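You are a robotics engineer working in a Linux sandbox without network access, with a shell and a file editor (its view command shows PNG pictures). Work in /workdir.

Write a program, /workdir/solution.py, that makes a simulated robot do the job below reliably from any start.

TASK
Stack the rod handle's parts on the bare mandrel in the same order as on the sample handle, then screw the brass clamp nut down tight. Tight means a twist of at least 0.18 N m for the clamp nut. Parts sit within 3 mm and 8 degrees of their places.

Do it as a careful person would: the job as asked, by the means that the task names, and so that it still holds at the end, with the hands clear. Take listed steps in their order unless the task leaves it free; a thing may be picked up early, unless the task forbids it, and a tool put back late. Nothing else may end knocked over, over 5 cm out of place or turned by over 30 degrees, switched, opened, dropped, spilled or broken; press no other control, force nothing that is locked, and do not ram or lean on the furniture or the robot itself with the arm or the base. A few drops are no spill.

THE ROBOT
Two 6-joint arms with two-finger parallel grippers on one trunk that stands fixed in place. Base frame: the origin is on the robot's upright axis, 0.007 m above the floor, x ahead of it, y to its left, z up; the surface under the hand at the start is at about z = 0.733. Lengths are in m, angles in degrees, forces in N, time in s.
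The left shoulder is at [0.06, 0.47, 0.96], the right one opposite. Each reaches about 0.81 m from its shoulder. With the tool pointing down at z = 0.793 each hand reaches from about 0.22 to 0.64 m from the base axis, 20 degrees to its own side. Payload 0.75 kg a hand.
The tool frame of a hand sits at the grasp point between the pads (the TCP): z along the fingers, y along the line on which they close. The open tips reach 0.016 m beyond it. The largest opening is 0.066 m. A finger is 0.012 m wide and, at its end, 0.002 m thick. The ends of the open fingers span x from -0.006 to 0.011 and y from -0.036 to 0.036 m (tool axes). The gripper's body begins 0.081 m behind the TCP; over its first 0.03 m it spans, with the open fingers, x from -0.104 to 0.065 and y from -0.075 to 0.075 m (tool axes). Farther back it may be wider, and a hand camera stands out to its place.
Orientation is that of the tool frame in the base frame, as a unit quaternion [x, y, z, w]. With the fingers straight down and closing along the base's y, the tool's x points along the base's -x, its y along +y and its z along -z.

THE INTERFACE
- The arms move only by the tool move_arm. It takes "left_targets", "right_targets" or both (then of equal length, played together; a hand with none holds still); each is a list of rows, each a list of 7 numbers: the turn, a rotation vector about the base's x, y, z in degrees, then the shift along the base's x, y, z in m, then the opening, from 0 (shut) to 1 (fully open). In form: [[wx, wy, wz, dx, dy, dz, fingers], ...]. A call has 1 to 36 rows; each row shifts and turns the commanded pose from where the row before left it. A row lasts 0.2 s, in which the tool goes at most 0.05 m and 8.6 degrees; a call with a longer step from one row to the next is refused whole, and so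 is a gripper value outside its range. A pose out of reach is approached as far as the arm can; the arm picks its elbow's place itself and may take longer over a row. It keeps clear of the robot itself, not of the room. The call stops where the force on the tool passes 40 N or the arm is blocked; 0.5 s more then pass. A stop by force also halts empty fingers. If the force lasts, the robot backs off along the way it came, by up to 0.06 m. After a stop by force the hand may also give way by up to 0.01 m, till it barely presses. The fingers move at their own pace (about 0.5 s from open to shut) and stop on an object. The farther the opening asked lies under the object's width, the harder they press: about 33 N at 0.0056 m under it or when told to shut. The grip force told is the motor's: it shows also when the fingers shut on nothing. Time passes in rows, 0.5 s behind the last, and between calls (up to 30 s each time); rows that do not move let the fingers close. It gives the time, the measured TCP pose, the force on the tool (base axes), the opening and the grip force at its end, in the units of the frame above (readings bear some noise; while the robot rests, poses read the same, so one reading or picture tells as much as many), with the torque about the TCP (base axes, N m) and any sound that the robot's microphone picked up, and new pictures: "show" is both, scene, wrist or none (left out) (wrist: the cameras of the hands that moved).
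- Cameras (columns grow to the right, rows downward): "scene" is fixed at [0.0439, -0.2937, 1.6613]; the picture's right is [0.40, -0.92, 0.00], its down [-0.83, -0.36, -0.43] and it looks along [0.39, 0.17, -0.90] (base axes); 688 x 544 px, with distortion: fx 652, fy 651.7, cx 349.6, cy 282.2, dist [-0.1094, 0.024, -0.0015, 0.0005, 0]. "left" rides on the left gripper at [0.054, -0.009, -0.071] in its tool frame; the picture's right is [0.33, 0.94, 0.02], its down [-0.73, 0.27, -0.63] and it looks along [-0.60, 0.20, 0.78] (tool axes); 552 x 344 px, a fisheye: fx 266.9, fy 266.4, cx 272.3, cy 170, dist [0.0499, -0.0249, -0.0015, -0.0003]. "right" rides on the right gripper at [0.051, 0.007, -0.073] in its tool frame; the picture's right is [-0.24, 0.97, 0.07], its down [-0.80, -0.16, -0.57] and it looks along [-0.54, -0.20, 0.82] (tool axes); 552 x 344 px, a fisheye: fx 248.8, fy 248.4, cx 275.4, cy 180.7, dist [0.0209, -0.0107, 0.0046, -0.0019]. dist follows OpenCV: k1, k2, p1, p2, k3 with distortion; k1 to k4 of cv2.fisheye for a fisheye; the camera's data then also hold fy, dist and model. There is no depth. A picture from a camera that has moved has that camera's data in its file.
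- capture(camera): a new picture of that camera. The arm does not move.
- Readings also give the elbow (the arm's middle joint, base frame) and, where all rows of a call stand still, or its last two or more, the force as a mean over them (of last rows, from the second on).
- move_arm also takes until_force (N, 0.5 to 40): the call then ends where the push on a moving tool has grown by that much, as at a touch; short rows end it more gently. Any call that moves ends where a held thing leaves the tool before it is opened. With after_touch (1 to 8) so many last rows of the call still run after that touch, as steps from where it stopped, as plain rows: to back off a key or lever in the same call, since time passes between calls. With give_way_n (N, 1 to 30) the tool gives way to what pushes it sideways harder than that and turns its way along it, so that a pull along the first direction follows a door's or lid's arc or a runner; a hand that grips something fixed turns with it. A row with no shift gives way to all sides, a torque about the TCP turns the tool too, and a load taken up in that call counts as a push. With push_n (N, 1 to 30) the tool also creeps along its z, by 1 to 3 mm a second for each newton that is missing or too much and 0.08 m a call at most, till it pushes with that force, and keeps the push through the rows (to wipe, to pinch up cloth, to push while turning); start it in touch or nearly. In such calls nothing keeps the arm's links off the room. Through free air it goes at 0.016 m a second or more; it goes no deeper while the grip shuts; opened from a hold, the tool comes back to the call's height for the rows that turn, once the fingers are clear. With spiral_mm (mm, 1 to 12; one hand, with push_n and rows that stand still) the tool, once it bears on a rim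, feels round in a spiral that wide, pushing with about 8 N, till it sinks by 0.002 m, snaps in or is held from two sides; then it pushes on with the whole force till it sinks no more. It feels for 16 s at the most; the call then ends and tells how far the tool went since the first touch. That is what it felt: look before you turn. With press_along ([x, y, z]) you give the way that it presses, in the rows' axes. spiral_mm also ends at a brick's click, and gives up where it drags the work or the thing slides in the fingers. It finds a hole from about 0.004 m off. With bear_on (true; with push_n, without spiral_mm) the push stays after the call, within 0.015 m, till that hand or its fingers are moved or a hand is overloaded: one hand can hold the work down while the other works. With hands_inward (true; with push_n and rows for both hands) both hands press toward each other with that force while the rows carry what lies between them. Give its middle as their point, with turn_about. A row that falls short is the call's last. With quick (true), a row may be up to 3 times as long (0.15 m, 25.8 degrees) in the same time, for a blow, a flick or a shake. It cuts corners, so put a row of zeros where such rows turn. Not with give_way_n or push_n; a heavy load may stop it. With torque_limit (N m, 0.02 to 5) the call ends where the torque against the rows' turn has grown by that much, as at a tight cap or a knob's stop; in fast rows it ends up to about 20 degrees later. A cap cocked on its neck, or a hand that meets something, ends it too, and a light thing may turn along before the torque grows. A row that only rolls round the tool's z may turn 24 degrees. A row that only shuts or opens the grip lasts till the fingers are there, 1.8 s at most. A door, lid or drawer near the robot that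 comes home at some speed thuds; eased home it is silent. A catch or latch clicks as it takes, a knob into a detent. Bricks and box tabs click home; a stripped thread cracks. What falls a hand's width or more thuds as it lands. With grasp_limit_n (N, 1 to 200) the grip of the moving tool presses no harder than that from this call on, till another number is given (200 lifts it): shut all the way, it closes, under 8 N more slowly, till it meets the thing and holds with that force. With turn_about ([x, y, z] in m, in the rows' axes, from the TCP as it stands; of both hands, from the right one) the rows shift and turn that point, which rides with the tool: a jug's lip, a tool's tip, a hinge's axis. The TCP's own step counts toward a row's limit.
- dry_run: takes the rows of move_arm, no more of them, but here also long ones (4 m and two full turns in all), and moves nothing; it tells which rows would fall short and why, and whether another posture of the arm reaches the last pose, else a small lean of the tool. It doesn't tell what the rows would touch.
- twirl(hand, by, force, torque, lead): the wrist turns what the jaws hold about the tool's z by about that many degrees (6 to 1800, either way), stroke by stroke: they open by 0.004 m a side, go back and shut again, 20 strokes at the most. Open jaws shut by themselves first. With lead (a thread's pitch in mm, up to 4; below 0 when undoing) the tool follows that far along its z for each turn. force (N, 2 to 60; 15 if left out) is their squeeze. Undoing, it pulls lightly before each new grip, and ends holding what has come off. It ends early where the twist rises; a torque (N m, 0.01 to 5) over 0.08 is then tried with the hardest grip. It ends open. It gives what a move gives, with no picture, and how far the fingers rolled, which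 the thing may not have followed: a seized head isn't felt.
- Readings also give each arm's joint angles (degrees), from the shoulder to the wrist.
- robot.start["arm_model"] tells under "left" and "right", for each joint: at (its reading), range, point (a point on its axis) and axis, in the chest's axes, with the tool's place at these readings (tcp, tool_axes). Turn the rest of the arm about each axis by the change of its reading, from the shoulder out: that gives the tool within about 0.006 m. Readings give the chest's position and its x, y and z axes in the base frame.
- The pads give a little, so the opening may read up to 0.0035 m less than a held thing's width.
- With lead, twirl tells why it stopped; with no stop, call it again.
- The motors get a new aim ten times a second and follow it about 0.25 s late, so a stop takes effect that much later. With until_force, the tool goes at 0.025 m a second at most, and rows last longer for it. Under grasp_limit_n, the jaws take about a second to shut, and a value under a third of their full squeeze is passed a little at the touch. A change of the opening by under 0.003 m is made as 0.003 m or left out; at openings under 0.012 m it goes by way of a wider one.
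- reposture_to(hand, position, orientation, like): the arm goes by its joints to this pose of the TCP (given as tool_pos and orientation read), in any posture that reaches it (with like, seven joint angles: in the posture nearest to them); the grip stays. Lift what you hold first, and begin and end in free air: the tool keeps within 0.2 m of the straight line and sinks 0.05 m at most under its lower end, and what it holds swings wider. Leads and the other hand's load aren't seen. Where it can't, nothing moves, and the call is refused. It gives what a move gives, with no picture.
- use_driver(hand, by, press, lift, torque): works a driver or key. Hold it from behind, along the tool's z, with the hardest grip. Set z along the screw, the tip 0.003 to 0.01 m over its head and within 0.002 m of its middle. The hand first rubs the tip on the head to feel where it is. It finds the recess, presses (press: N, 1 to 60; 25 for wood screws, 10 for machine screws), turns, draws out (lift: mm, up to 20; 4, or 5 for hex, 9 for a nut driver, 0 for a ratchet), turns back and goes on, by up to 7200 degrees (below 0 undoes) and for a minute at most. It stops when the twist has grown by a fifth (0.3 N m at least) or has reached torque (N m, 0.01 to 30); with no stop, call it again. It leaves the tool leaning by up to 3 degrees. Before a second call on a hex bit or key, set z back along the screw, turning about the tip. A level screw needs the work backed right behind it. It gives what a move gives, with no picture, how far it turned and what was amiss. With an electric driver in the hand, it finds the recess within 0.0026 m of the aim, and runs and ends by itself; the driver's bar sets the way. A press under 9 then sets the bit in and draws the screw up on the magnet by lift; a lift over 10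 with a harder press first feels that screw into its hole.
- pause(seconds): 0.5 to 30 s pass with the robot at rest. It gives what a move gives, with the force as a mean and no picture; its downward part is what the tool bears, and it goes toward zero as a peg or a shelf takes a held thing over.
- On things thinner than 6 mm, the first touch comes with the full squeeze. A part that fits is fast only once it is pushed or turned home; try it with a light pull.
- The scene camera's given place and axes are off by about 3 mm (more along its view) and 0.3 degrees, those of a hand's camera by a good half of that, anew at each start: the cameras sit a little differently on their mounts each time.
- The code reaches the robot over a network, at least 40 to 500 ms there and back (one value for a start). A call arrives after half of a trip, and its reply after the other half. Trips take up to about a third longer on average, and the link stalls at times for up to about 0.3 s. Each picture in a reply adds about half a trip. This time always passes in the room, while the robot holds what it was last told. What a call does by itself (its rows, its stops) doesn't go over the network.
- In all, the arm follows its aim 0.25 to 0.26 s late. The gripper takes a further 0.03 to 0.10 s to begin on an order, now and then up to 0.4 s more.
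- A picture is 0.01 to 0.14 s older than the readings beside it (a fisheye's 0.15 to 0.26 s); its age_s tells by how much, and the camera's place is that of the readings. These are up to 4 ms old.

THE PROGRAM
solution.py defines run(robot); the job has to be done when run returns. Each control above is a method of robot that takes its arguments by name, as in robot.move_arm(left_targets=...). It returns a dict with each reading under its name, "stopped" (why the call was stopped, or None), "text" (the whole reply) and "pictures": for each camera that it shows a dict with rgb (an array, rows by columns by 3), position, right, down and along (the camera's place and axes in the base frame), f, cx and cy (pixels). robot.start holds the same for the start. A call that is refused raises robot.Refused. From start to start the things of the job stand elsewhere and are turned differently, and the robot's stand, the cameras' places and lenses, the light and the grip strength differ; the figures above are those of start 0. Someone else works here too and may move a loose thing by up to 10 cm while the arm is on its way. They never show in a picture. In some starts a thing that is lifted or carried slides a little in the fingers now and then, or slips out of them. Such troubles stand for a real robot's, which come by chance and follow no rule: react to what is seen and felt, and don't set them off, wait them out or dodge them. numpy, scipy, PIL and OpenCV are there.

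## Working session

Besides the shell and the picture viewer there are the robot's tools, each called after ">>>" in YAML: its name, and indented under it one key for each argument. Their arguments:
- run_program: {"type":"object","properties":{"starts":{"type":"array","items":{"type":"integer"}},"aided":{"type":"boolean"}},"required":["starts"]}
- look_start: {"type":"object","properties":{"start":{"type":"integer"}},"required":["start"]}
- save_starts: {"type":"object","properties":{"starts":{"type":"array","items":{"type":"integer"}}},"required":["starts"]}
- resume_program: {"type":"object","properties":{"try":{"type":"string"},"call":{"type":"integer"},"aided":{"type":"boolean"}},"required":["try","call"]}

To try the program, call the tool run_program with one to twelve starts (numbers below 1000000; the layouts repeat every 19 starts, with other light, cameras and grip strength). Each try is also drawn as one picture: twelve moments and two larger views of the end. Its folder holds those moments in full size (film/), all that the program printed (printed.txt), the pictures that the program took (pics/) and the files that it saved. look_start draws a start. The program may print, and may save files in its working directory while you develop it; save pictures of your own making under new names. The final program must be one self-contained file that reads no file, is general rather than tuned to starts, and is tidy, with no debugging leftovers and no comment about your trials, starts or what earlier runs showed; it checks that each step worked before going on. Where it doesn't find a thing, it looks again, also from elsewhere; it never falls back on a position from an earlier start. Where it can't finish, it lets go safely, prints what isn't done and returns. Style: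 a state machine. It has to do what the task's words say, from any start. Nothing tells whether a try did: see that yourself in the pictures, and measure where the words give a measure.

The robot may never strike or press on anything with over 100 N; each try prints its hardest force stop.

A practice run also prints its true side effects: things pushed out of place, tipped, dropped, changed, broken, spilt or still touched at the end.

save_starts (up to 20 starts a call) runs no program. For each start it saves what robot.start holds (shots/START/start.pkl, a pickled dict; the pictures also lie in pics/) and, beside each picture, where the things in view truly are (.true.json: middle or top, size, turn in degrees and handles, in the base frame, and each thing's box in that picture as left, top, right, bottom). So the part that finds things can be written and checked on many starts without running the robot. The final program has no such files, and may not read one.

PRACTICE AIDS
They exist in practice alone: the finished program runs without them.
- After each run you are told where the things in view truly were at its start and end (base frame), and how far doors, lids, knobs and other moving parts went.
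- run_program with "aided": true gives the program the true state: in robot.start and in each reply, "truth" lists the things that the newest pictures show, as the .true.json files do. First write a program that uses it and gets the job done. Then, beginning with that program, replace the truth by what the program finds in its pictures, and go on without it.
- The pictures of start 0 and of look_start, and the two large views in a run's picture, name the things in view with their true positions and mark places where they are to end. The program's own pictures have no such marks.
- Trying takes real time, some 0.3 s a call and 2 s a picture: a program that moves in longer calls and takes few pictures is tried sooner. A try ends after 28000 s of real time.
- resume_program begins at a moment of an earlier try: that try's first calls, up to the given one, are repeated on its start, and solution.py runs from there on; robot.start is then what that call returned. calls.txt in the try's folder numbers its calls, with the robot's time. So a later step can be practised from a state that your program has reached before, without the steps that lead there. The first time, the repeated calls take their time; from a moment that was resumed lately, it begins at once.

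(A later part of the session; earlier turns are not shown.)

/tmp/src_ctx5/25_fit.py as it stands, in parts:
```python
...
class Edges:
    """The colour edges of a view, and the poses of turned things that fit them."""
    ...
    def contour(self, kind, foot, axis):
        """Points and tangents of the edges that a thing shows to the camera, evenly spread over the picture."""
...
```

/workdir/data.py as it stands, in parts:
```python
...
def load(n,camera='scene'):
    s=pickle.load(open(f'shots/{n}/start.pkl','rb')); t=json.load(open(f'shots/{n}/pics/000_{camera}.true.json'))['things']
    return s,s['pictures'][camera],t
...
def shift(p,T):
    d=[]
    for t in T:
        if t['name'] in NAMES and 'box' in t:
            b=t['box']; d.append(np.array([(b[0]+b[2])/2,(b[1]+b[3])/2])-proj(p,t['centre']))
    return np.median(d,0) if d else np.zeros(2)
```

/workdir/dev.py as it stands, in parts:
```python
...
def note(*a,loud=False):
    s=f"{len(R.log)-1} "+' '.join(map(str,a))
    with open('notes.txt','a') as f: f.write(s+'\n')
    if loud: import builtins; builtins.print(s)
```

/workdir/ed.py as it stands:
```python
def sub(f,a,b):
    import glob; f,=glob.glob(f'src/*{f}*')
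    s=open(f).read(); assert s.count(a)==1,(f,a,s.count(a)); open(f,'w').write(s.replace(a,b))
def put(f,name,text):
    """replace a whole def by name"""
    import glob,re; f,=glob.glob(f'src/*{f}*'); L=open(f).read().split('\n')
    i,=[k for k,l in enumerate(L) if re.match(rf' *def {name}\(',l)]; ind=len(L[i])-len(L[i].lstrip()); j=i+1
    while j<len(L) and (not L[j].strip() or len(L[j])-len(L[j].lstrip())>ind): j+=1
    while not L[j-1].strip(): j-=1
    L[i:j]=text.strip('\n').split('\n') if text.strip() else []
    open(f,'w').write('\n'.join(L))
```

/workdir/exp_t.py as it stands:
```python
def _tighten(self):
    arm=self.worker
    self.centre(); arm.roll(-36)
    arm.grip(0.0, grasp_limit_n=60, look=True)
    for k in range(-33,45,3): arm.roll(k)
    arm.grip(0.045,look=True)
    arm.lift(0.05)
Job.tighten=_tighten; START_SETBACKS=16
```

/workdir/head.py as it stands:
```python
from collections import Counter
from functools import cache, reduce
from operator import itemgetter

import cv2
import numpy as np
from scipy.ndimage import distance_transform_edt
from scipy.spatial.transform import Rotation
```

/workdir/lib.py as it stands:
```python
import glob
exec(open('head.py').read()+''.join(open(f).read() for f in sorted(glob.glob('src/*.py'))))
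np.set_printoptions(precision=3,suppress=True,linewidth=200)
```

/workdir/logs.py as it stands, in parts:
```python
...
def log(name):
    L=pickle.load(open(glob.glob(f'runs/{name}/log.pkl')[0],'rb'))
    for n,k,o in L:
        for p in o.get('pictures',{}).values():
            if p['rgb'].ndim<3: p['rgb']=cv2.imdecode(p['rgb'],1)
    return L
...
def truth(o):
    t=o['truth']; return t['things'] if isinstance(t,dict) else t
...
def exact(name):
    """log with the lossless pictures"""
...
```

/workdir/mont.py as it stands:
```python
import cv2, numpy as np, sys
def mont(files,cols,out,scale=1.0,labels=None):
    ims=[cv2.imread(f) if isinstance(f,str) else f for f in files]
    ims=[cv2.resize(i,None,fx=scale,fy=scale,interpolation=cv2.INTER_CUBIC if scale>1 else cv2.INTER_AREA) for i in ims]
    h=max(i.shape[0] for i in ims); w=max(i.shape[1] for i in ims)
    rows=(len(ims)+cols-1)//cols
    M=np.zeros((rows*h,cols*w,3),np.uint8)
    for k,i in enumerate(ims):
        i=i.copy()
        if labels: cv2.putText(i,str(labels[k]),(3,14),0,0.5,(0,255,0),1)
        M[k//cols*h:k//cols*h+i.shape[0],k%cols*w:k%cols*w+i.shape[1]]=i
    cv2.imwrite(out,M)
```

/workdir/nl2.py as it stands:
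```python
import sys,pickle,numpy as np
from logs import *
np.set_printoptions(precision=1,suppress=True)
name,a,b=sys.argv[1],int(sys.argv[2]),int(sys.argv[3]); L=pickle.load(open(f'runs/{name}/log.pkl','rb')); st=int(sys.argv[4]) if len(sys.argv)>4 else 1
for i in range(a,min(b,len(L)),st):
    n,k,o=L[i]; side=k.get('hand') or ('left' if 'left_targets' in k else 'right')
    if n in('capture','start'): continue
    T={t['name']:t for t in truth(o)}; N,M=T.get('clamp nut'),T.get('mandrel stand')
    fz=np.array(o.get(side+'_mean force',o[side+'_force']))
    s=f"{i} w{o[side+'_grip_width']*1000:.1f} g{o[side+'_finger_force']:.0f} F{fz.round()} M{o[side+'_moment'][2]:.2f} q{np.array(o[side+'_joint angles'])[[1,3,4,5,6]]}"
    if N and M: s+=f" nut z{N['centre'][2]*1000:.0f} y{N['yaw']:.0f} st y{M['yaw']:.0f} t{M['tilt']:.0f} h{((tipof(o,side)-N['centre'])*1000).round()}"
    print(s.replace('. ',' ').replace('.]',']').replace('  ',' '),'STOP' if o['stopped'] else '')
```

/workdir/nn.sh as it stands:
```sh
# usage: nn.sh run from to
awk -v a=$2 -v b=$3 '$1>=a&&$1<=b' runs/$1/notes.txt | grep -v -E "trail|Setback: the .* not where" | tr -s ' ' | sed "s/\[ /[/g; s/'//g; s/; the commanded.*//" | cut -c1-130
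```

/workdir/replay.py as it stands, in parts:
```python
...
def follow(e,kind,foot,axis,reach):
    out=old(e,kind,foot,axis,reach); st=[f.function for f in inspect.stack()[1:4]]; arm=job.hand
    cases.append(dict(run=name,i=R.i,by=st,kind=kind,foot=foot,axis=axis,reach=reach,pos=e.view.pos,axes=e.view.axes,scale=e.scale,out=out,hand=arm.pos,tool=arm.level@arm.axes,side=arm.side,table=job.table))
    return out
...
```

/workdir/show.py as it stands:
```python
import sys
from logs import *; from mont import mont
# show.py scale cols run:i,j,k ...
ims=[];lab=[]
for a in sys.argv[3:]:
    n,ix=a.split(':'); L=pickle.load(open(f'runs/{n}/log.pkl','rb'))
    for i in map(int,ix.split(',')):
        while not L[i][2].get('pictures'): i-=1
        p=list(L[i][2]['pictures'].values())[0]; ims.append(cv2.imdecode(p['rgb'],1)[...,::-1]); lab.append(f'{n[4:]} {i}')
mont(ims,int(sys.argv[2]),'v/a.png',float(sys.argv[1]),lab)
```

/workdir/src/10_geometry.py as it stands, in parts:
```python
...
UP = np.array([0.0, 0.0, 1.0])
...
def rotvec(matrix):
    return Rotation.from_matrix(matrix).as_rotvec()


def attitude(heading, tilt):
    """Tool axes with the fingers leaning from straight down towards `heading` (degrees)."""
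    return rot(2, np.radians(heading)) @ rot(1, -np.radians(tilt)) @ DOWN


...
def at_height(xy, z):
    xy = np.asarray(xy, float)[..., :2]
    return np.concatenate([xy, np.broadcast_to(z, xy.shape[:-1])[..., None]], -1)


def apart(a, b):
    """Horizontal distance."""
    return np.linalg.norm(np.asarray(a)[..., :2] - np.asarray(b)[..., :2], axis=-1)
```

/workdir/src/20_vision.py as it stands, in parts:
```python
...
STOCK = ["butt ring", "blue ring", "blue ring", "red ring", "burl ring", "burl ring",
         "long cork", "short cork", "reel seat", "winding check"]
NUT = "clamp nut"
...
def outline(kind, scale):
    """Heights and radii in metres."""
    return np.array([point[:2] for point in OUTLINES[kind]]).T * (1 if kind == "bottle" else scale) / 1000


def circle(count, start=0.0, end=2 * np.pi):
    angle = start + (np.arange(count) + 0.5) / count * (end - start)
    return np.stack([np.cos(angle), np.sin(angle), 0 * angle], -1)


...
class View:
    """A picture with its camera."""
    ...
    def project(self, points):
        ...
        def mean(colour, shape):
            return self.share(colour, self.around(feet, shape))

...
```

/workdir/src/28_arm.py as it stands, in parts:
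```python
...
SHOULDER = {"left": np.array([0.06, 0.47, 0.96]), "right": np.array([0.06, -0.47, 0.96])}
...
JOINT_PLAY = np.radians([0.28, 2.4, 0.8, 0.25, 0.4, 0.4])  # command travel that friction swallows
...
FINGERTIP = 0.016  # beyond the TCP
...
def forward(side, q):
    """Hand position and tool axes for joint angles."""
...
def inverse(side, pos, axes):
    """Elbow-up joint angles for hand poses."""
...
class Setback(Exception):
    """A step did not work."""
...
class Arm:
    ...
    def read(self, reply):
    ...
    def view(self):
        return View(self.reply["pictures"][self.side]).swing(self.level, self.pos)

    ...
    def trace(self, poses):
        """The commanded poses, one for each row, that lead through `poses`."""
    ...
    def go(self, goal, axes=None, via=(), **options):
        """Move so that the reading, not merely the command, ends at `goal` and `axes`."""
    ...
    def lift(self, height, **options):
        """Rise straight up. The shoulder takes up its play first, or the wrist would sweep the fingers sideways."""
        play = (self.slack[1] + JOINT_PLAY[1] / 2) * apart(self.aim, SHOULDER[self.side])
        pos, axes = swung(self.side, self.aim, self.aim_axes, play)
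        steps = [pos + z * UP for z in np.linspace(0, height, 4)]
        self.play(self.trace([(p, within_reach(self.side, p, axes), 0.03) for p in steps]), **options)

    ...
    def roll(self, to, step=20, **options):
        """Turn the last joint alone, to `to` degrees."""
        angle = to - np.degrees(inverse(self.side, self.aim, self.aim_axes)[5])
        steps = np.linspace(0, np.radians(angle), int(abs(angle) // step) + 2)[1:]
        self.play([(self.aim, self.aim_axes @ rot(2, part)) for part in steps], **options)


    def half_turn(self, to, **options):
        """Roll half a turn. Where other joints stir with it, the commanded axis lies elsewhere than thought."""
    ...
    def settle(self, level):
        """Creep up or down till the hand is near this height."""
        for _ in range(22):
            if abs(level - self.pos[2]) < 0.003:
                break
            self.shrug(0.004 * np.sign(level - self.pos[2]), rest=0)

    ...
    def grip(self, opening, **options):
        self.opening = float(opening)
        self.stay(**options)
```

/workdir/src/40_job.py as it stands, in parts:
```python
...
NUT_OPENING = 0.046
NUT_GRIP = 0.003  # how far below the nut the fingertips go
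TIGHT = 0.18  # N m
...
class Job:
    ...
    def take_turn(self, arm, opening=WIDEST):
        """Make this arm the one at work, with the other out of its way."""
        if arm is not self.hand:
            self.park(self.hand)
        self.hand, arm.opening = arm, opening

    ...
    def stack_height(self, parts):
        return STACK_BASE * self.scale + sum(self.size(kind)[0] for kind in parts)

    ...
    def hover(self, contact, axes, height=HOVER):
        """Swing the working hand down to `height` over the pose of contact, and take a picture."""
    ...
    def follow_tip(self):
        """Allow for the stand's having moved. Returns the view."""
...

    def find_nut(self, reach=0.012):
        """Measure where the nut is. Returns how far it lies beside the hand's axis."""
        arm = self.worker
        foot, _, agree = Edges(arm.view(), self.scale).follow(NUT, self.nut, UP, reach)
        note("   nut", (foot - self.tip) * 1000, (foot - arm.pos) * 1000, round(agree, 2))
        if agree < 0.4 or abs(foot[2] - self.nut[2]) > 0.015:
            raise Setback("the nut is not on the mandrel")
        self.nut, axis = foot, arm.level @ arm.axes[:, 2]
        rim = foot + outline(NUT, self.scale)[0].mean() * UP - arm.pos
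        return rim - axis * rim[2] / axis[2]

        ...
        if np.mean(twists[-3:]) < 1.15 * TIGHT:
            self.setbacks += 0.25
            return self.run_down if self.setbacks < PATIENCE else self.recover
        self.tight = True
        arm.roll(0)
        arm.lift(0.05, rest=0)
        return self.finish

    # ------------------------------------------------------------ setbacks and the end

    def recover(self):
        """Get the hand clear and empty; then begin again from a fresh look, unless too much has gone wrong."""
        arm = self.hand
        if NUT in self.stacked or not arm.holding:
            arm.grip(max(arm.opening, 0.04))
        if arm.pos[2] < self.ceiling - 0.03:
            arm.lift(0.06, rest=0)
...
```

```bash
cd /workdir && sh nn.sh 032_start1 0 200 | grep -v -E " nut |sync \[-?0\.[01]? -?0\.[01]? ?\]"; python nl2.py 032_start1 12 54 | cut -c1-120 | awk 'NR<22 || NR%2==0 || NR>38';  python show.py 0.7 2 032_start1:7,52
```

```text
3 sync [-0.3 -0.9] [-0.5 0.8 -1.6 2.1 1.7]
5 tip [2.2 -1.7 0. ] [0.4 0.3 -0. ] False
10 centre [0.6 -1.3 -4.5] hand -10.4 [13.4 13.9]
17 centre [0.7 0.3 -4.4] hand -12.7 [13.3 13.5]
25 centre [0.9 0.3 -4.5] hand -9.7 [13.2 13.6]
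12 w45.8 g0 F[-2 -1 -1] M0.03 q[ 43.6 42.7  2.8 73.7 -18.4] nut z965 y146 st y-100 t0 h[ 2  4 -12] 
13 w24.0 g6 F[-0 0 -0] M-0.01 q[ 43.6 42.6  3  73.9 -18.1] nut z965 y146 st y-100 t0 h[ 2  4 -11] 
14 w24.0 g6 F[ 3 3 -0] M0.04 q[43.6 42.9 2.8 73.5 17.4] nut z965 y114 st y-100 t0 h[ 3  4 -13] 
15 w46.1 g0 F[3 3 0] M0.01 q[43.6 43.1 2.8 73.4 17.9] nut z965 y114 st y-100 t0 h[ 2  4 -14] 
16 w46.1 g0 F[-1 -1 -0] M0.00 q[43.6 42.3 3.1 74.1 89.6] nut z965 y114 st y-100 t0 h[ 2  4 -10] 
17 w46.1 g0 F[3 3 0] M-0.04 q[ 43.6 42.7  2.8 73.5 -89.7] nut z965 y114 st y-100 t0 h[ 3  4 -12] 
18 w46.1 g0 F[-5 -4 -3] M-0.03 q[ 43.5 42.2  2.8 74.1 -89.7] nut z965 y114 st y-100 t0 h[ 3 4 -8] 
19 w46.1 g0 F[-5 -4 -4] M-0.03 q[ 43.5 42.2  2.8 74.1 -89.7] nut z965 y114 st y-100 t0 h[ 3 4 -8] 
20 w46.1 g0 F[8 6 2] M-0.01 q[ 43.6 42.7  2.7 73.7 -18.6] nut z965 y114 st y-100 t0 h[ 3  3 -12] 
21 w24.0 g6 F[4 5 1] M-0.06 q[ 43.4 43.2  3  73.2 -18.3] nut z965 y114 st y-100 t0 h[ 3  4 -12] 
22 w23.7 g6 F[7 8 2] M0.01 q[43.3 43.5 2.7 72.9 17.5] nut z965 y87 st y-100 t0 h[ 3  4 -13] 
23 w45.8 g0 F[-1 -0 -2] M-0.01 q[43.3 43.5 2.7 73.3 17.8] nut z965 y87 st y-100 t0 h[ 2  3 -14] 
24 w45.8 g0 F[-1 -1 -1] M0.01 q[43.3 42.8 2.7 73.8 89.4] nut z965 y87 st y-100 t0 h[ 2  3 -10] 
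25 w45.8 g0 F[-2 -2 -2] M-0.01 q[ 43.3 42.7  3  73.9 -90.1] nut z965 y87 st y-100 t0 h[ 1 4 -9] 
26 w45.8 g0 F[7 7 3] M0.00 q[ 43.3 42.7  3  73.2 -90.2] nut z965 y87 st y-100 t0 h[ 3 6 -8] 
27 w45.8 g0 F[ 1 3 -0] M0.01 q[43.3 42.8 2.9 73.3 -0.8] nut z965 y87 st y-100 t0 h[ 4 4 -8] 
28 w24.6 g22 F[7 8 2] M0.05 q[43.3 42.9 3 73.1 -0.2] nut z965 y87 st y-100 t0 h[ 4 5 -9] 
29 w24.3 g22 F[-10 -9 -12] M0.03 q[43.3 42.7 3 74 -0.1] nut z965 y87 st y-100 t1 h[ 4 5 -9] 
30 w24.3 g22 F[ 6 6 -5] M-0.02 q[43.3 42.7 3.1 73.8 -0.1] nut z965 y86 st y-100 t0 h[ 3 6 -9] 
31 w24.3 g22 F[ 2 2 -8] M0.00 q[43.3 42.8 3.1 73.7 -0.1] nut z965 y86 st y-100 t0 h[ 3 6 -9] 
32 w24.3 g22 F[ 7 7 -4] M-0.01 q[43.3 42.8 3.1 73.6 -0.2] nut z965 y86 st y-100 t0 h[ 3 6 -9] 
33 w24.3 g22 F[12 13 -2] M0.00 q[43.2 43.1 3.1 72.9 -0.2] nut z965 y86 st y-100 t0 h[ 4 6 -9] 
35 w24.3 g22 F[ 6 6 -9] M-0.03 q[43.1 43  3.2 73.7 -0.2] nut z965 y86 st y-101 t1 h[ 4 5 -9] 
37 w24.3 g22 F[ -0 -0 -15] M-0.03 q[43.1 43  3.2 73.9 -0.2] nut z965 y86 st y-101 t1 h[ 4 6 -9] 
39 w24.3 g22 F[15 14 -8] M0.02 q[43.2 42.9 2.9 73.8 0.1] nut z965 y86 st y-101 t1 h[ 4 5 -9] 
41 w24.3 g22 F[18 18 -7] M0.02 q[43.2 42.9 2.9 73.7 0.1] nut z965 y86 st y-101 t1 h[ 4 5 -9] 
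43 w24.3 g22 F[ 11 10 -10] M0.01 q[43.1 43  2.9 73.5 0.1] nut z965 y86 st y-101 t1 h[ 4 5 -9] 
45 w24.3 g22 F[ 3 2 -0] M-0.01 q[43.2 43.1 2.8 73.5 0.1] nut z965 y86 st y-101 t0 h[ 4  6 -10] 
47 w24.3 g22 F[11 10 2] M0.06 q[42.7 43.9 2.8 72.8 0.1] nut z965 y85 st y-101 t0 h[ 4  6 -10] 
49 w24.0 g23 F[ 2 3 -3] M-0.01 q[42.5 44.2 2.8 73.1 0.1] nut z965 y85 st y-102 t1 h[ 4 5 -9] 
50 w24.0 g22 F[13 12 1] M0.02 q[42.2 44.8 2.8 72.7 0.1] nut z965 y85 st y-102 t1 h[ 4 6 -9] 
51 w21.8 g22 F[-6 -4 15] M0.04 q[23.6 78.4 3.2 57.8 -0.8] nut z967 y81 st y-102 t18 h[ 5  6 -20] 
52 w21.4 g22 F[-7 -6 24] M-0.04 q[24.5 77.1 3 57.7 -0.8] nut z968 y81 st y-102 t17 h[ 5  6 -21] 
53 w22.1 g22 F[ -8 -7 -14] M-0.01 q[24.9 71.7 3 68.3 -0.5] nut z984 y79 st y-103 t6 h[ 1  4 -19] 
```

View /workdir/v/a.png

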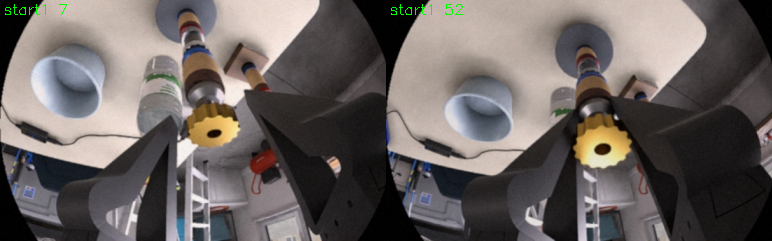

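```bash
cd /workdir && python - <<'E'
import pickle,numpy as np
L=pickle.load(open('runs/032_start1/log.pkl','rb'))
for i in range(28,54):
    n,k,o=L[i]; e=[l for l in o['text'].split('\n') if not l.startswith(('left','right_','right joints','chest','time_s'))]
    if e or i%4==0: print(i,o['time_s'],np.round(np.sum(k['right_targets'],0)[:6],4),[x[:200] for x in e])
E
```

```text
28 960.5 [0. 0. 0. 0. 0. 0.] []
32 964.1 [ 2.553e-01 -2.620e-01 -0.000e+00 -2.000e-04 -2.000e-04  4.000e-03] []
36 967.7 [ 0.2557 -0.2624 -0.     -0.0003 -0.0003  0.004 ] []
40 971.3 [ 0.2563 -0.263   0.     -0.0004 -0.0004  0.004 ] []
44 974.9 [ 0.2571 -0.2638 -0.     -0.0004 -0.0004  0.0039] []
48 979.2 [ 0.258  -0.2647 -0.     -0.0005 -0.0005  0.0039] []
52 991.0 [-1.2264  1.2584 -0.      0.0017  0.0017 -0.0189] []
```

```bash
cd /workdir && cat > e.py <<'E'
from ed import *
put('arm','sidle','''
    def sidle(self, shift=(0, 0), twist=0.0, **options):
        """Shift the TCP sideways and turn it clockwise about the vertical, with shoulder and elbow at rest."""
        joints = [0, 3, 4, 5]
        pos, axes = forward(self.side, self.q + 1e-4 * np.eye(7, 6)[joints + [6]])
        tcp, spin = pos - FINGERTIP * axes[..., 2], rotvec(axes[:4] @ axes[4].T) @ self.level.T
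        slopes = np.c_[(tcp[:4] - tcp[4])[:, :2], -spin[:, 2], spin @ at_height(self.pos - SHOULDER[self.side], 0.0)] / 1e-4
        change = np.linalg.solve(slopes.T, [*shift[:2], np.radians(twist), 0])
        play = (np.sign(change) * JOINT_PLAY[joints] / 2 - self.slack[joints]) * (abs(change) > JOINT_PLAY[joints] / 4)
        q = inverse(self.side, self.aim, self.aim_axes)
        q[joints] += change + 0.6 * play
        self.play(self.trace([(*forward(self.side, q), 0.005)]), **options)
''')
s=open('src/40_job.py').read()
a=s.index('    def find_nut('); b=s.index('    # ------------------------------------------------------------ setbacks')
s=s[:a]+'''    def find_nut(self):
        """Measure where the nut is. Returns the middle of its rim in the tool frame."""
        arm = self.worker
        foot, _, agree = Edges(arm.view(), self.scale).follow(NUT, self.nut, UP, 0.012)
        note("   nut", (foot - self.tip) * 1000, (foot - arm.pos) * 1000, round(agree, 2))
        if agree < 0.4 or abs(foot[2] - self.nut[2]) > 0.015:
            raise Setback("the nut is not in sight")
        self.nut = foot
        return (foot + outline(NUT, self.scale)[0].mean() * UP - arm.pos) @ arm.level @ arm.axes

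    def reach_nut(self):
        """Bring the open fingers down round the nut. Seen from opposite sides, it shows where the wrist's axis is."""
        arm, axes = self.worker, self.plumb.T @ attitude(*self.way)
        self.take_turn(arm, NUT_OPENING)
        arm.level = self.plumb
        self.hover(self.tip, axes)
        self.follow_tip()
        self.nut = self.tip - 0.008 * UP
        goal = self.tip + self.stray + 0.01 * attitude(*self.way)[:, 2]
        arm.go(goal + 0.016 * UP, axes)
        arm.roll(90, look=True)
        seen = self.find_nut()
        arm.half_turn(-90, look=True)
        self.hub = (seen + self.find_nut()) / 2
        note("hub", self.hub * 1000, arm.middle)
        arm.roll(0)
        arm.go(goal, axes)
        return self.tighten if self.seated else self.run_down

    def centre(self):
        """Bring the wrist's axis onto the nut, with the fingertips just below it."""
        arm = self.worker
        for _ in range(4):
            axes, before = arm.level @ arm.axes, arm.pos
            off = axes @ (self.find_nut() - self.hub)
            note("centre", off @ axes * 1000)
            if apart(off @ axes, np.zeros(2)) < 0.0013 and abs(self.nut[2] - NUT_GRIP - arm.pos[2]) < 0.004:
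                break
            arm.settle(self.nut[2] - NUT_GRIP)
            off = off + before - arm.pos
            arm.sidle(0.8 * (off - axes[:, 2] * off[2] / axes[2, 2]), look=True)

    def run_down(self):
        """Spin the nut down with a light grip, till it resists or sinks no farther."""
        arm, heights = self.worker, []
        reach = 400 / max(self.way[1], 4.5)  # a leaning hand can follow the nut only a short way
        recent = int(400 / reach)
        while len(heights) <= recent or heights[-1] < heights[-1 - recent] - 0.0006:
            arm.roll(-reach, look=True)
            self.centre()
            heights.append(self.nut[2])
            arm.grip(0.0, grasp_limit_n=7, rest=0)
            try:
                arm.roll(reach, 9, torque_limit=0.07 + 0.002 * self.way[1], rest=1)
            except Halted as stop:
                note("   ", stop)
                if "torque" not in str(stop):
                    raise
                break
            finally:
                arm.grip(NUT_OPENING, rest=0)
        self.seated, self.tip = True, at_height(self.nut, self.tip[2])
        return self.reach_nut

    def tighten(self):
        """Turn the nut on with a hard grip, in small steps, till the twist is well over what is asked."""
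        arm, twists = self.worker, []
        arm.sidle(twist=-24, rest=0)
        arm.sidle(twist=4, look=True)
        self.centre()
        arm.grip(0.0, grasp_limit_n=60)
        for _ in range(14):
            arm.sidle(twist=3)
            twists.append(arm.twist)
        arm.grip(NUT_OPENING, look=True)
        note("tighten", np.round(twists, 2).tolist(), round((self.nut[2] - self.table - self.stack_height(STOCK)) * 1000, 1))
        self.setbacks += 1
        return self.reach_nut

'''+s[b:]
open('src/40_job.py','w').write(s)
E
python e.py; echo "START_SETBACKS=15" > exp_t.py
sh build.sh dev.py st.py exp.py exp_t.py
```

```text
1434 solution.py
```

>>> resume_program:
  try: "028_start1"
  call: 525
  aided: true

```text
start 1: the program ran to its end; ended at 2059 s after 646 calls; force stops 0; side effects: none; picture: runs/033_start1/film.png
truly, at the start (base frame, m): mandrel stand middle [0.495, -0.032, 0.851], turned -100.0 degrees; butt ring middle [0.403, -0.186, 0.745], turned 86.0 degrees; trim ring middle [0.416, 0.036, 0.743], turned -79.0 degrees; long cork grip middle [0.374, -0.03, 0.761], turned -119.0 degrees; burl ring middle [0.414, -0.073, 0.744], turned -5.0 degrees; trim ring middle [0.399, -0.286, 0.743], turned -75.0 degrees; rod reel seat middle [0.453, -0.29, 0.767], turned -1.0 degrees; trim ring middle [0.452, -0.131, 0.743], turned 85.0 degrees; short cork grip middle [0.48, 0.049, 0.751], turned -9.0 degrees; burl ring middle [0.457, -0.187, 0.744], turned -167.0 degrees; winding check middle [0.524, -0.181, 0.744], turned -33.0 degrees; clamp nut middle [0.346, -0.112, 0.746], turned -76.0 degrees; sample rod handle middle [0.531, 0.113, 0.853], turned -87.0 degrees; lid middle [0.608, -0.029, 0.949], turned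 -99.0 degrees; water bottle middle [0.608, -0.029, 0.845], turned -99.0 degrees; power switch middle [0.686, -0.524, 0.841], turned to 12.0 degrees (shut -12.0, open 12.0)
truly, at the end (base frame, m): mandrel stand middle [0.491, -0.038, 0.851], turned 156.0 degrees; butt ring middle [0.491, -0.038, 0.766], turned -144.0 degrees; trim ring middle [0.491, -0.038, 0.902], turned 177.0 degrees; long cork grip middle [0.491, -0.038, 0.802], turned 13.0 degrees; burl ring middle [0.491, -0.038, 0.935], turned -158.0 degrees; trim ring middle [0.491, -0.038, 0.839], turned -107.0 degrees; rod reel seat middle [0.491, -0.038, 0.87], turned 16.0 degrees; trim ring middle [0.491, -0.038, 0.776], turned -13.0 degrees; short cork grip middle [0.491, -0.038, 0.918], turned 58.0 degrees; burl ring middle [0.491, -0.038, 0.83], turned 119.0 degrees; winding check middle [0.491, -0.038, 0.945], turned -38.0 degrees; clamp nut middle [0.491, -0.038, 0.957], turned 106.0 degrees; lid middle [0.608, -0.029, 0.949], turned -99.0 degrees; water bottle middle [0.608, -0.029, 0.845], turned -99.0 degrees; sample rod handle middle [0.531, 0.113, 0.853], turned -87.0 degrees; spooler plug middle [0.683, 0.055, 0.801], turned -92.0 degrees
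truly, parts that move: power switch turns from -12 (shut) to 12 (open) degrees: 12 at the start, 12 to 12 on the way, 12 at the end
646 Not done: the nut is not tight.
```

```bash
cd /workdir; sh nn.sh 033_start1 0 2000 | grep -v -E " nut |centre"; cat > nl3.py <<'E'
import sys,pickle,numpy as np
from logs import *
L=pickle.load(open(f'runs/{sys.argv[1]}/log.pkl','rb')); a=int(sys.argv[2]); out=[]; prev=None; start=None
w=lambda d:(d+270)%360-270
for i in range(max(a,1),len(L)):
    n,k,o=L[i]
    if n!='move_arm': continue
    side='left' if 'left_targets' in k else 'right'
    T={t['name']:t for t in truth(o)}; N,M=T.get('clamp nut'),T.get('mandrel stand')
    if not(N and M): continue
    shut=k[side+'_targets'][-1][6]==0
    if shut and start is None: start=prev
    if not shut and start is not None:
        out.append(f"{i}:{-w(N['yaw']-start[0]['yaw']):.0f}/{-w(M['yaw']-start[1]['yaw']):.0f}"); start=None
    prev=N,M
print(' '.join(out))
E
python nl3.py 033_start1 0
```

```text
1 tip [-0.2 -0.4 0. ] [-1. 2. -0.] False
4 sync [-0.3 -1. ] [-0.4 1. -1.8 2.2 1.6]
4 hub [0.6 -0.1 0.9] 0.0007884367339958571
557 tip [0.9 0.7 -0. ] [0.2 0.2 -0. ] False
560 sync [0.2 0. ] [0. 0.3 0.7 0. -0.8]
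560 hub [-0.8 -0.5 5.3] 0.0007884367339958571
589 tighten [0.05, 0.07, 0.11, 0.14, 0.17, 0.16, 0.08, 0.11, 0.09, 0.08, 0.03, 0.01, 0.09, 0.12] 4.5
590 tip [2.6 -1.9 -0. ] [0. 0.2 -0. ] False
593 sync [0.1 0. ] [0. 0.1 0.3 -0.1 -0.2]
593 hub [-1.5 0.4 8. ] 0.0007884367339958571
621 tighten [0.12, 0.09, 0.14, 0.15, 0.17, 0.05, 0.2, 0.06, 0.03, 0.06, 0.09, 0.06, 0.07, 0.16] 4.6
622 tip [1.3 -2.2 0. ] [-0.3 0.3 -0. ] False
625 sync [-0.2 -0. ] [-0.1 0.4 -0.7 0.1 0.8]
625 hub [-0.8 0.1 7.5] 0.0007884367339958571
646 tighten [0.09, 0.09, 0.14, 0.13, 0.21, 0.09, 0.04, -0.01, 0.03, -0.01, 0.05, 0.13, 0.09, -0.0] 4.8
12:37/-0 18:25/-0 24:26/-0 30:34/-0 34:27/-0 38:26/-0 42:30/-0 46:34/1 50:26/-0 57:27/-0 63:37/-0 69:27/-0 74:22/-0 78:32/-0 84:34/-0 89:31/6 93:31/-0 97:25/-0 101:28/1 111:30/-0 115:35/-0 124:21/-0 131:26/-0 136:32/-0 148:30/-0 161:27/-0 172:25/-0 178:33/-0 188:29/-0 198:27/-0 202:29/1 206:30/-0 211:27/-0 215:26/-0 224:33/-0 229:31/-0 234:27/-0 240:33/1 244:28/-0 250:27/-0 257:31/10 263:33/-0 270:25/-0 278:29/-0 282:35/-0 286:27/-0 290:28/-0 294:37/-0 298:24/-0 309:28/-0 314:34/-0 318:29/-0 328:30/1 332:34/-0 337:27/-0 344:28/-0 350:31/1 354:28/-0 358:24/-0 363:26/-0 368:35/7 373:26/-0 377:28/1 381:37/-0 387:26/-0 392:27/-0 398:35/-0 403:28/-0 409:26/-0 413:31/-0 418:32/-0 424:27/-0 430:32/-0 435:31/-0 440:27/-0 446:29/1 452:32/-0 458:31/-0 465:37/1 472:25/-0 477:28/1 484:29/2 488:28/11 494:24/6 499:2/-0 504:-0/-0 508:1/-0 512:-0/-0 516:-0/-0 520:-0/-0 524:1/-0 529:-0/-0 533:-0/-0 539:4/4 544:-0/-0 548:-0/-0 552:-0/-0 556:-0/-0 589:37/11 621:19/5 646:32/32
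```

```bash
cd /workdir && (python nl2.py 033_start1 574 590;  python nl2.py 033_start1 606 622; python nl2.py 033_start1 631 647) | sed 's/ q\[[^]]*\]//; s/nut z//'; python show.py 0.7 3 033_start1:573,605,630
```

```text
574 w25.6 g22 F[-5 -5 -0] M0.04 957 y-166 st y-156 t0 h[ 2 4 -6] 
575 w25.6 g22 F[-7 -7 1] M0.12 957 y-169 st y-156 t0 h[ 2 4 -7] 
576 w25.6 g22 F[-6 -5 1] M0.12 957 y-172 st y-158 t0 h[ 2 5 -7] 
577 w25.6 g22 F[2 2 9] M0.17 957 y-174 st y-159 t0 h[ 2 4 -7] 
578 w25.6 g22 F[-4 -3 4] M0.15 957 y-177 st y-160 t0 h[ 3 4 -8] 
579 w25.6 g22 F[1 2 8] M0.20 957 y-179 st y-160 t0 h[ 3 4 -8] 
580 w25.6 g22 F[-4 -3 1] M0.20 957 y178 st y-160 t0 h[ 3 4 -8] 
581 w25.6 g22 F[-4 -3 -0] M0.14 957 y175 st y-161 t0 h[ 2 4 -8] 
582 w24.3 g22 F[4 4 3] M0.12 957 y173 st y-162 t0 h[ 4  4 -10] 
583 w24.3 g22 F[-0 -0 3] M0.09 957 y170 st y-165 t0 h[ 4  4 -11] 
584 w24.3 g22 F[5 5 4] M0.09 957 y169 st y-165 t0 h[ 4  4 -11] 
585 w24.3 g22 F[ 1 0 -0] M0.07 957 y166 st y-165 t0 h[ 4  4 -12] 
586 w24.3 g22 F[-3 -4 0] M0.05 957 y163 st y-167 t0 h[ 4  4 -12] 
587 w24.6 g22 F[3 1 0] M0.11 957 y160 st y-167 t0 h[ 5  3 -12] 
588 w24.6 g22 F[-4 -5 0] M0.09 957 y157 st y-167 t0 h[ 5  3 -12] 
589 w46.4 g0 F[-0 -1 1] M0.04 957 y157 st y-167 t0 h[ 4  4 -12] 
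606 w25.9 g22 F[-1 -1 4] M0.01 957 y157 st y-167 t0 h[ 2 4 -6] 
607 w25.9 g23 F[2 2 7] M0.15 957 y157 st y-167 t0 h[ 2 4 -7] 
608 w25.6 g22 F[1 1 6] M0.12 957 y157 st y-167 t0 h[ 3 4 -7] 
609 w25.3 g22 F[-6 -6 1] M0.14 957 y157 st y-167 t0 h[ 3 4 -8] 
610 w25.3 g22 F[-2 -1 4] M0.19 957 y157 st y-167 t0 h[ 3 4 -8] 
611 w25.3 g22 F[-3 -2 3] M0.20 957 y157 st y-167 t0 h[ 3 4 -8] 
612 w24.0 g22 F[-1 -1 4] M0.09 957 y157 st y-167 t0 h[ 2  4 -10] 
613 w24.0 g22 F[1 0 0] M0.19 957 y156 st y-168 t0 h[ 2  4 -10] 
614 w23.7 g22 F[-1 -1 1] M0.09 957 y155 st y-169 t0 h[ 3  4 -11] 
615 w24.3 g22 F[3 3 5] M0.05 957 y152 st y-171 t0 h[ 3  4 -11] 
616 w24.0 g22 F[5 4 7] M0.09 957 y149 st y-171 t0 h[ 3  4 -11] 
617 w24.0 g22 F[ 2 1 -0] M0.11 957 y146 st y-171 t0 h[ 3  4 -11] 
618 w24.0 g22 F[-3 -4 -0] M0.10 957 y143 st y-171 t0 h[ 3  3 -12] 
619 w24.3 g22 F[3 2 4] M0.08 957 y140 st y-172 t0 h[ 4  3 -12] 
620 w24.3 g22 F[ 0 -1 0] M0.12 957 y138 st y-172 t0 h[ 4  2 -12] 
621 w46.4 g0 F[3 3 2] M-0.03 957 y138 st y-172 t0 h[ 3  3 -14] 
631 w25.6 g22 F[-1 -1 -1] M0.00 957 y138 st y-172 t0 h[ 1 4 -2] 
632 w25.6 g22 F[9 6 3] M0.15 957 y137 st y-173 t0 h[ 3 4 -3] 
633 w25.6 g22 F[ 1 -1 -0] M0.14 957 y135 st y-175 t0 h[ 2 5 -3] 
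634 w25.6 g22 F[8 6 4] M0.21 957 y135 st y-175 t0 h[ 3 4 -3] 
635 w25.6 g22 F[4 3 1] M0.11 957 y134 st y-176 t0 h[ 2 4 -3] 
636 w25.6 g22 F[8 7 3] M0.24 957 y133 st y-177 t0 h[ 3 4 -3] 
637 w25.9 g22 F[-3 -4 -0] M0.12 957 y131 st y-178 t0 h[ 3 4 -4] 
638 w25.9 g22 F[-4 -4 -2] M0.06 957 y128 st y178 t0 h[ 3 4 -4] 
639 w25.9 g22 F[ 2 1 -2] M0.02 957 y124 st y175 t0 h[ 3 4 -4] 
640 w25.9 g22 F[ 2 2 -0] M0.04 957 y121 st y172 t0 h[ 2 4 -4] 
641 w25.9 g22 F[-1 -2 -4] M0.02 957 y118 st y168 t0 h[ 3 3 -4] 
642 w25.9 g22 F[4 4 1] M0.07 957 y115 st y166 t0 h[ 3 4 -4] 
643 w25.9 g22 F[6 6 0] M0.18 957 y113 st y163 t0 h[ 3 3 -4] 
644 w25.9 g22 F[ 5 4 -0] M0.10 957 y109 st y160 t0 h[ 3 3 -5] 
645 w25.9 g22 F[ 3 2 -2] M0.03 957 y106 st y156 t0 h[ 4 3 -5] 
646 w45.8 g0 F[ 1 1 -3] M-0.02 957 y106 st y156 t0 h[ 4 3 -4] 
```

View /workdir/v/a.png

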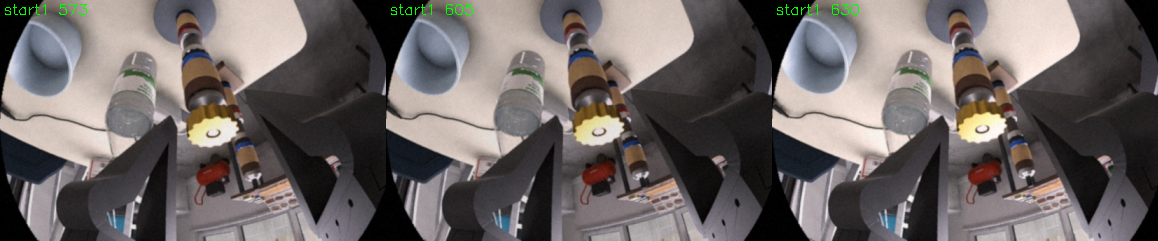

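```bash
cd /workdir && cat > e.py <<'E'
from ed import *
put('job','tighten','''
    def tighten(self):
        """Turn the nut on with a hard grip, till the twist is well over what is asked or the stand slips round."""
        arm, peak = self.worker, 0.0
        ample = 1.5 * TIGHT + 0.45 * np.sin(np.radians(self.way[1]))  # a leaning wrist also feels the stand's rocking
        for _ in range(4):
            arm.sidle(twist=-28, rest=0)
            arm.sidle(twist=4, look=True)
            self.centre()
            arm.grip(0.0, grasp_limit_n=60)
            twists = [0.0]
            while len(twists) < 17 and sum(twists[-3:]) < 3 * ample:
                arm.sidle(twist=3)
                twists.append(arm.twist)
            arm.grip(NUT_OPENING)
            arm.sidle(twist=27 - 3 * len(twists), rest=0)
            note("tighten", np.round(twists, 2).tolist(), round((self.nut[2] - self.tip[2]) * 1000, 1), loud=True)
            peak = max(peak, *twists)
            if sum(twists[-3:]) >= 3 * ample or peak < TIGHT / 2:
                break
        self.seated = self.tight = peak > TIGHT and self.nut[2] < self.tip[2] - 0.009
        if not self.tight:
            raise Setback("the nut is not down tight")
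        arm.lift(0.05, rest=0)
        return self.finish
''')
sub('job','NUT_GRIP = 0.003','NUT_GRIP = 0.004')
E
python e.py
cat > t17.py <<'E'
import pickle,glob,numpy as np,collections
C=[c for f in sorted(glob.glob('cases/028*.pkl')) for c in pickle.load(open(f,'rb'))[0]]
D=collections.defaultdict(list)
for c in C:
    by=c['by'][0] if c['by'][0]!='find_held' else 'held' if c['by'][1]=='grasp' else 'follow'
    D[by,c['kind']].append(c)
if __name__=='__main__':
  for k in sorted(D):
    a=np.array([c['out'][2] for c in D[k]]); dz=np.array([(c['out'][0]-c['foot'])[2]*1000 for c in D[k]])
    print(k,len(a),'agree',np.percentile(a,[0,10,50]).round(2),'dz',np.percentile(dz,[0,10,50,90,100]).round(1))
E
python t17.py
```

```text
('find_nut', 'clamp nut') 213 agree [0.   0.73 0.83] dz [-4.6 -1.1 -0.1  1.   4. ]
('follow', 'blue ring') 31 agree [0.79 0.82 0.89] dz [-1.1 -0.4 -0.2  0.2  0.6]
('follow', 'burl ring') 30 agree [0.72 0.76 0.84] dz [-1.  -0.6 -0.2  0.3  1. ]
('follow', 'butt ring') 20 agree [0.66 0.73 0.78] dz [-0.7 -0.4  0.1  1.8  2. ]
('follow', 'clamp nut') 14 agree [0.34 0.43 0.8 ] dz [-6.9 -3.5 -0.1  0.5  6.3]
('follow', 'long cork') 21 agree [0.23 0.34 0.77] dz [-1.4 -0.8 -0.1  0.2  0.3]
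('follow', 'red ring') 17 agree [0.83 0.83 0.87] dz [-0.4 -0.3 -0.1  0.3  0.9]
('follow', 'reel seat') 13 agree [0.45 0.46 0.55] dz [-0.6 -0.3 -0.1  0.3  1. ]
('follow', 'short cork') 13 agree [0.82 0.84 0.86] dz [-0.3 -0.3  0.1  0.2  0.5]
('follow', 'winding check') 27 agree [0.42 0.54 0.58] dz [-4.5 -3.9 -0.   4.2  5.8]
('grasp', 'blue ring') 23 agree [0.8  0.83 0.88] dz [-4.2 -3.4 -0.4  0.4  0.8]
('grasp', 'burl ring') 20 agree [0.81 0.88 0.96] dz [-3.2 -2.4 -0.1  1.3  2. ]
('grasp', 'butt ring') 15 agree [0.64 0.75 0.81] dz [-3.2 -2.8  1.1  3.5  3.7]
('grasp', 'clamp nut') 15 agree [0.29 0.39 0.9 ] dz [-6.1 -5.2 -2.7 -0.2  0.5]
('grasp', 'long cork') 15 agree [0.3  0.64 0.85] dz [-1.5 -0.8  1.1  2.4  3. ]
('grasp', 'red ring') 9 agree [0.82 0.84 0.91] dz [-3.4 -2.6 -0.6  0.6  2.7]
('grasp', 'reel seat') 13 agree [0.29 0.32 0.5 ] dz [-3.1 -2.9  0.1  1.3  2.3]
('grasp', 'short cork') 12 agree [0.76 0.79 0.87] dz [-3.2 -3.  -1.5  1.2  1.7]
('grasp', 'winding check') 10 agree [0.37 0.44 0.52] dz [-5.1 -3.8 -0.1  3.4  6.6]
('held', 'blue ring') 16 agree [0.79 0.8  0.85] dz [-0.5 -0.4 -0.2  0.1  0.2]
('held', 'burl ring') 17 agree [0.78 0.8  0.85] dz [-0.8 -0.4 -0.2  0.2  0.4]
('held', 'butt ring') 11 agree [0.73 0.73 0.76] dz [-1.8 -1.7 -1.4 -0.8 -0.8]
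('held', 'clamp nut') 11 agree [0.54 0.71 0.84] dz [-3.8  0.   0.2  0.5  0.8]
('held', 'long cork') 14 agree [0.41 0.66 0.8 ] dz [-1.4 -0.9  0.2  0.8  4.5]
('held', 'red ring') 9 agree [0.81 0.82 0.87] dz [-0.6 -0.3 -0.1 -0.   0. ]
('held', 'reel seat') 9 agree [0.43 0.46 0.53] dz [0.1 0.1 0.5 0.7 0.8]
('held', 'short cork') 7 agree [0.79 0.81 0.83] dz [-0.4 -0.3  0.   0.5  1.2]
('held', 'winding check') 8 agree [0.31 0.44 0.53] dz [-2.4 -1.2  0.3  1.8  1.9]
('identify', 'blue ring') 32 agree [0.53 0.8  0.89] dz [-12.3  -9.   -1.2   6.    9.9]
('identify', 'burl ring') 34 agree [0.82 0.93 1.  ] dz [-5.6 -4.3  0.2  1.3  3.3]
('identify', 'butt ring') 59 agree [0.   0.1  0.62] dz [-40.8  -5.9  -0.2  12.7  38.7]
('identify', 'clamp nut') 34 agree [0.12 0.38 0.76] dz [-21.8  -9.5  -4.4   4.5  21.1]
('identify', 'long cork') 28 agree [0.74 0.78 0.89] dz [-18.3  -2.4  -0.5   4.3   8.2]
('identify', 'red ring') 18 agree [0.83 0.85 0.91] dz [-21.2 -10.1  -0.1   9.9  21.9]
('identify', 'reel seat') 37 agree [0.06 0.09 0.57] dz [-28.7  -5.8   0.6   6.    8.9]
('identify', 'short cork') 14 agree [0.72 0.76 0.9 ] dz [-3.6 -3.2 -0.9  4.8  5.4]
('identify', 'winding check') 16 agree [0.42 0.54 0.68] dz [-12.7  -7.9   0.9   7.5  11.7]
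```

```bash
cd /workdir && cat > caselib.py <<'E'
from lib import *
import pickle,os,functools
from logs import exact
from mont import mont
def cases(pat='028*'):
    C=[c for f in sorted(glob.glob(f'cases/{pat}.pkl')) for c in pickle.load(open(f,'rb'))[0]]
    for c in C: c['use']=c['by'][0] if c['by'][0]!='find_held' else 'held' if c['by'][1]=='grasp' else 'follow'
    return C
@functools.lru_cache(2)
def L(run): return exact(run)
def view_of(c):
    v=View(L(c['run'])[c['i']][2]['pictures'][c['side']]); v.pos,v.axes=c['pos'],c['axes']; return v
def draw(c,e,out,size=300):
    v=e.view; p=v.project(e.contour(c['kind'],out[0],out[1])[0]); mid=(p.max(0)+p.min(0))/2; half=max(np.ptp(p,axis=0).max()*0.72,20); k=size/2/half
    M=np.array([[k,0,size/2-k*mid[0]],[0,k,size/2-k*mid[1]]]); im=cv2.warpAffine(np.clip(255*(v.rgb/255)**0.7,0,255).astype(np.uint8)[...,::-1],M,(size,size),flags=cv2.INTER_CUBIC).copy()
    for q in (p[::2]*k+M[:,2]): cv2.circle(im,tuple(q.round().astype(int)),1,(0,255,0),-1)
    return im
def sheet(items,cols=5):
    mont([draw(c,e,o) for c,e,o in items],cols,'v/a.png',1,[f"{c['run'][9:]}:{c['i']} {c['use']} {o[2]:.2f} dz{(o[0]-c['foot'])[2]*1000:.0f}" for c,e,o in items])
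E
cat > t18.py <<'E'
from caselib import *
C=cases(); sel=[]
for kind,n in (('clamp nut',4),('long cork',3),('reel seat',4),('winding check',4)):
    cs=sorted([c for c in C if c['kind']==kind and c['use'] in('grasp','held','follow')],key=lambda c:c['out'][2]); sel+=cs[:2*n:2]
items=[]
for c in sorted(sel,key=lambda c:c['run']):
    e=Edges(view_of(c),c['scale']); items.append((c,e,e.follow(c['kind'],c['foot'],c['axis'],c['reach'])))
sheet(sorted(items,key=lambda t:t[0]['kind']))
E
python t18.py
```

```text
(no output)
```

View /workdir/v/a.png

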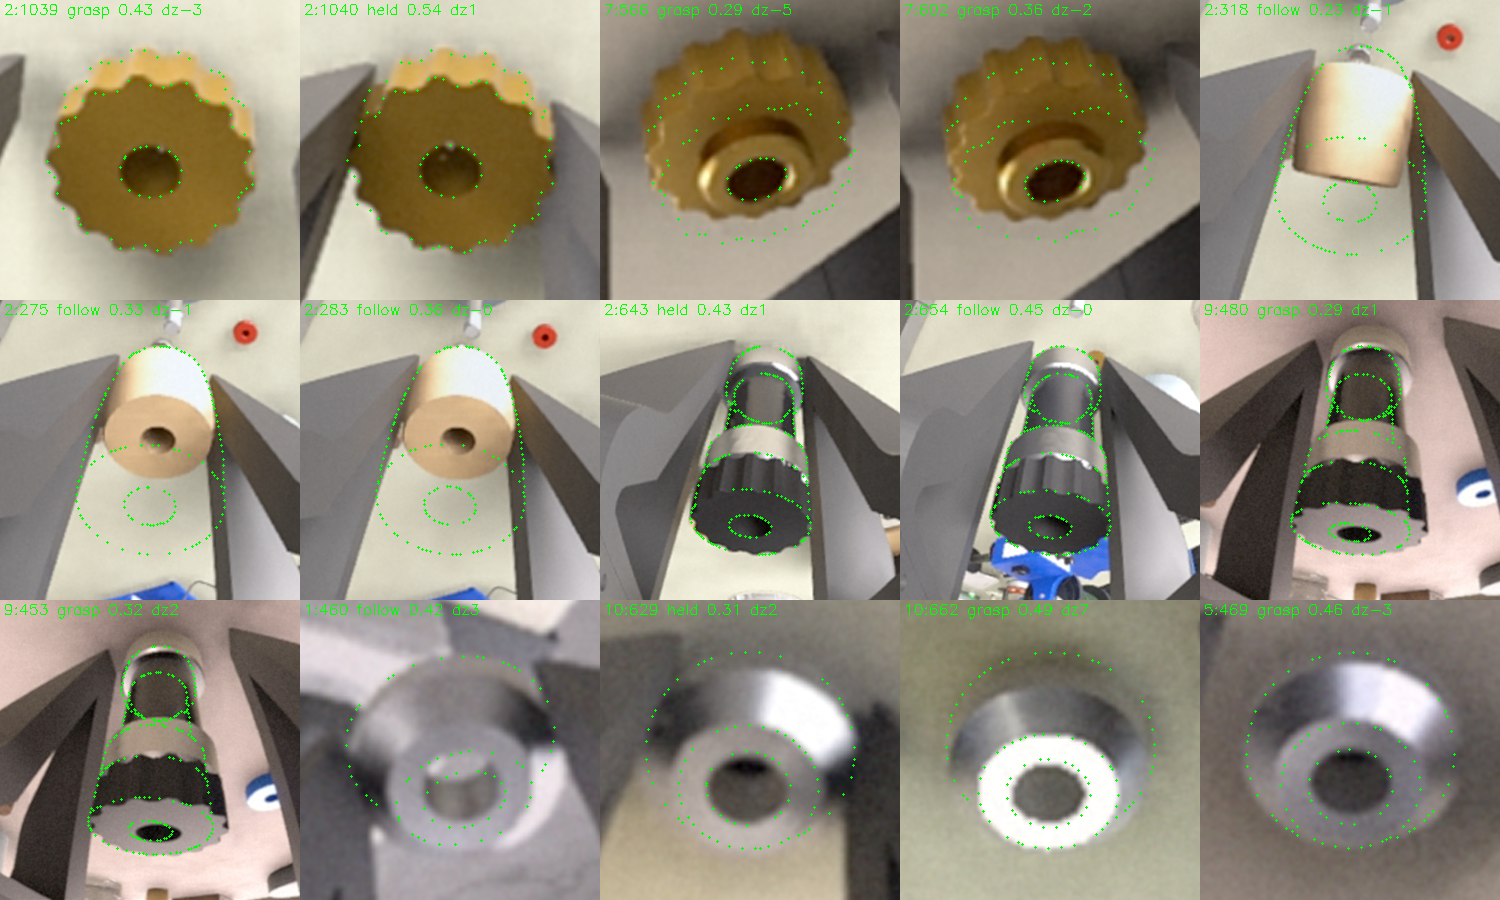

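```bash
cd /workdir && cat > t19.py <<'E'
from caselib import *
C=cases(); ims=[]
for kind,use,n in (('reel seat','identify',5),('winding check','grasp',5)):
    cs=[c for c in C if c['kind']==kind and c['use']==use and c['out'][2]>0.45 and np.linalg.norm(c['out'][0]-c['hand'])<0.1]
    seen=set()
    for c in cs:
        if c['run'] in seen and len(cs)>12: continue
        seen.add(c['run'])
        e=Edges(view_of(c),c['scale']); v=e.view; p=v.project(e.contour(kind,*c['out'][:2])[0]); mid=(p.max(0)+p.min(0))/2; half=np.ptp(p,axis=0).max()*0.65; k=150/half
        M=np.array([[k,0,150-k*mid[0]],[0,k,150-k*mid[1]]]); ims.append(cv2.warpAffine(np.clip(255*(v.rgb/255)**0.7,0,255).astype(np.uint8)[...,::-1],M,(300,300),flags=cv2.INTER_CUBIC))
        if len(ims)%5==0: break
mont(ims,5,'v/a.png',1,['']*len(ims))
E
python t19.py
```

```text
(no output)
```

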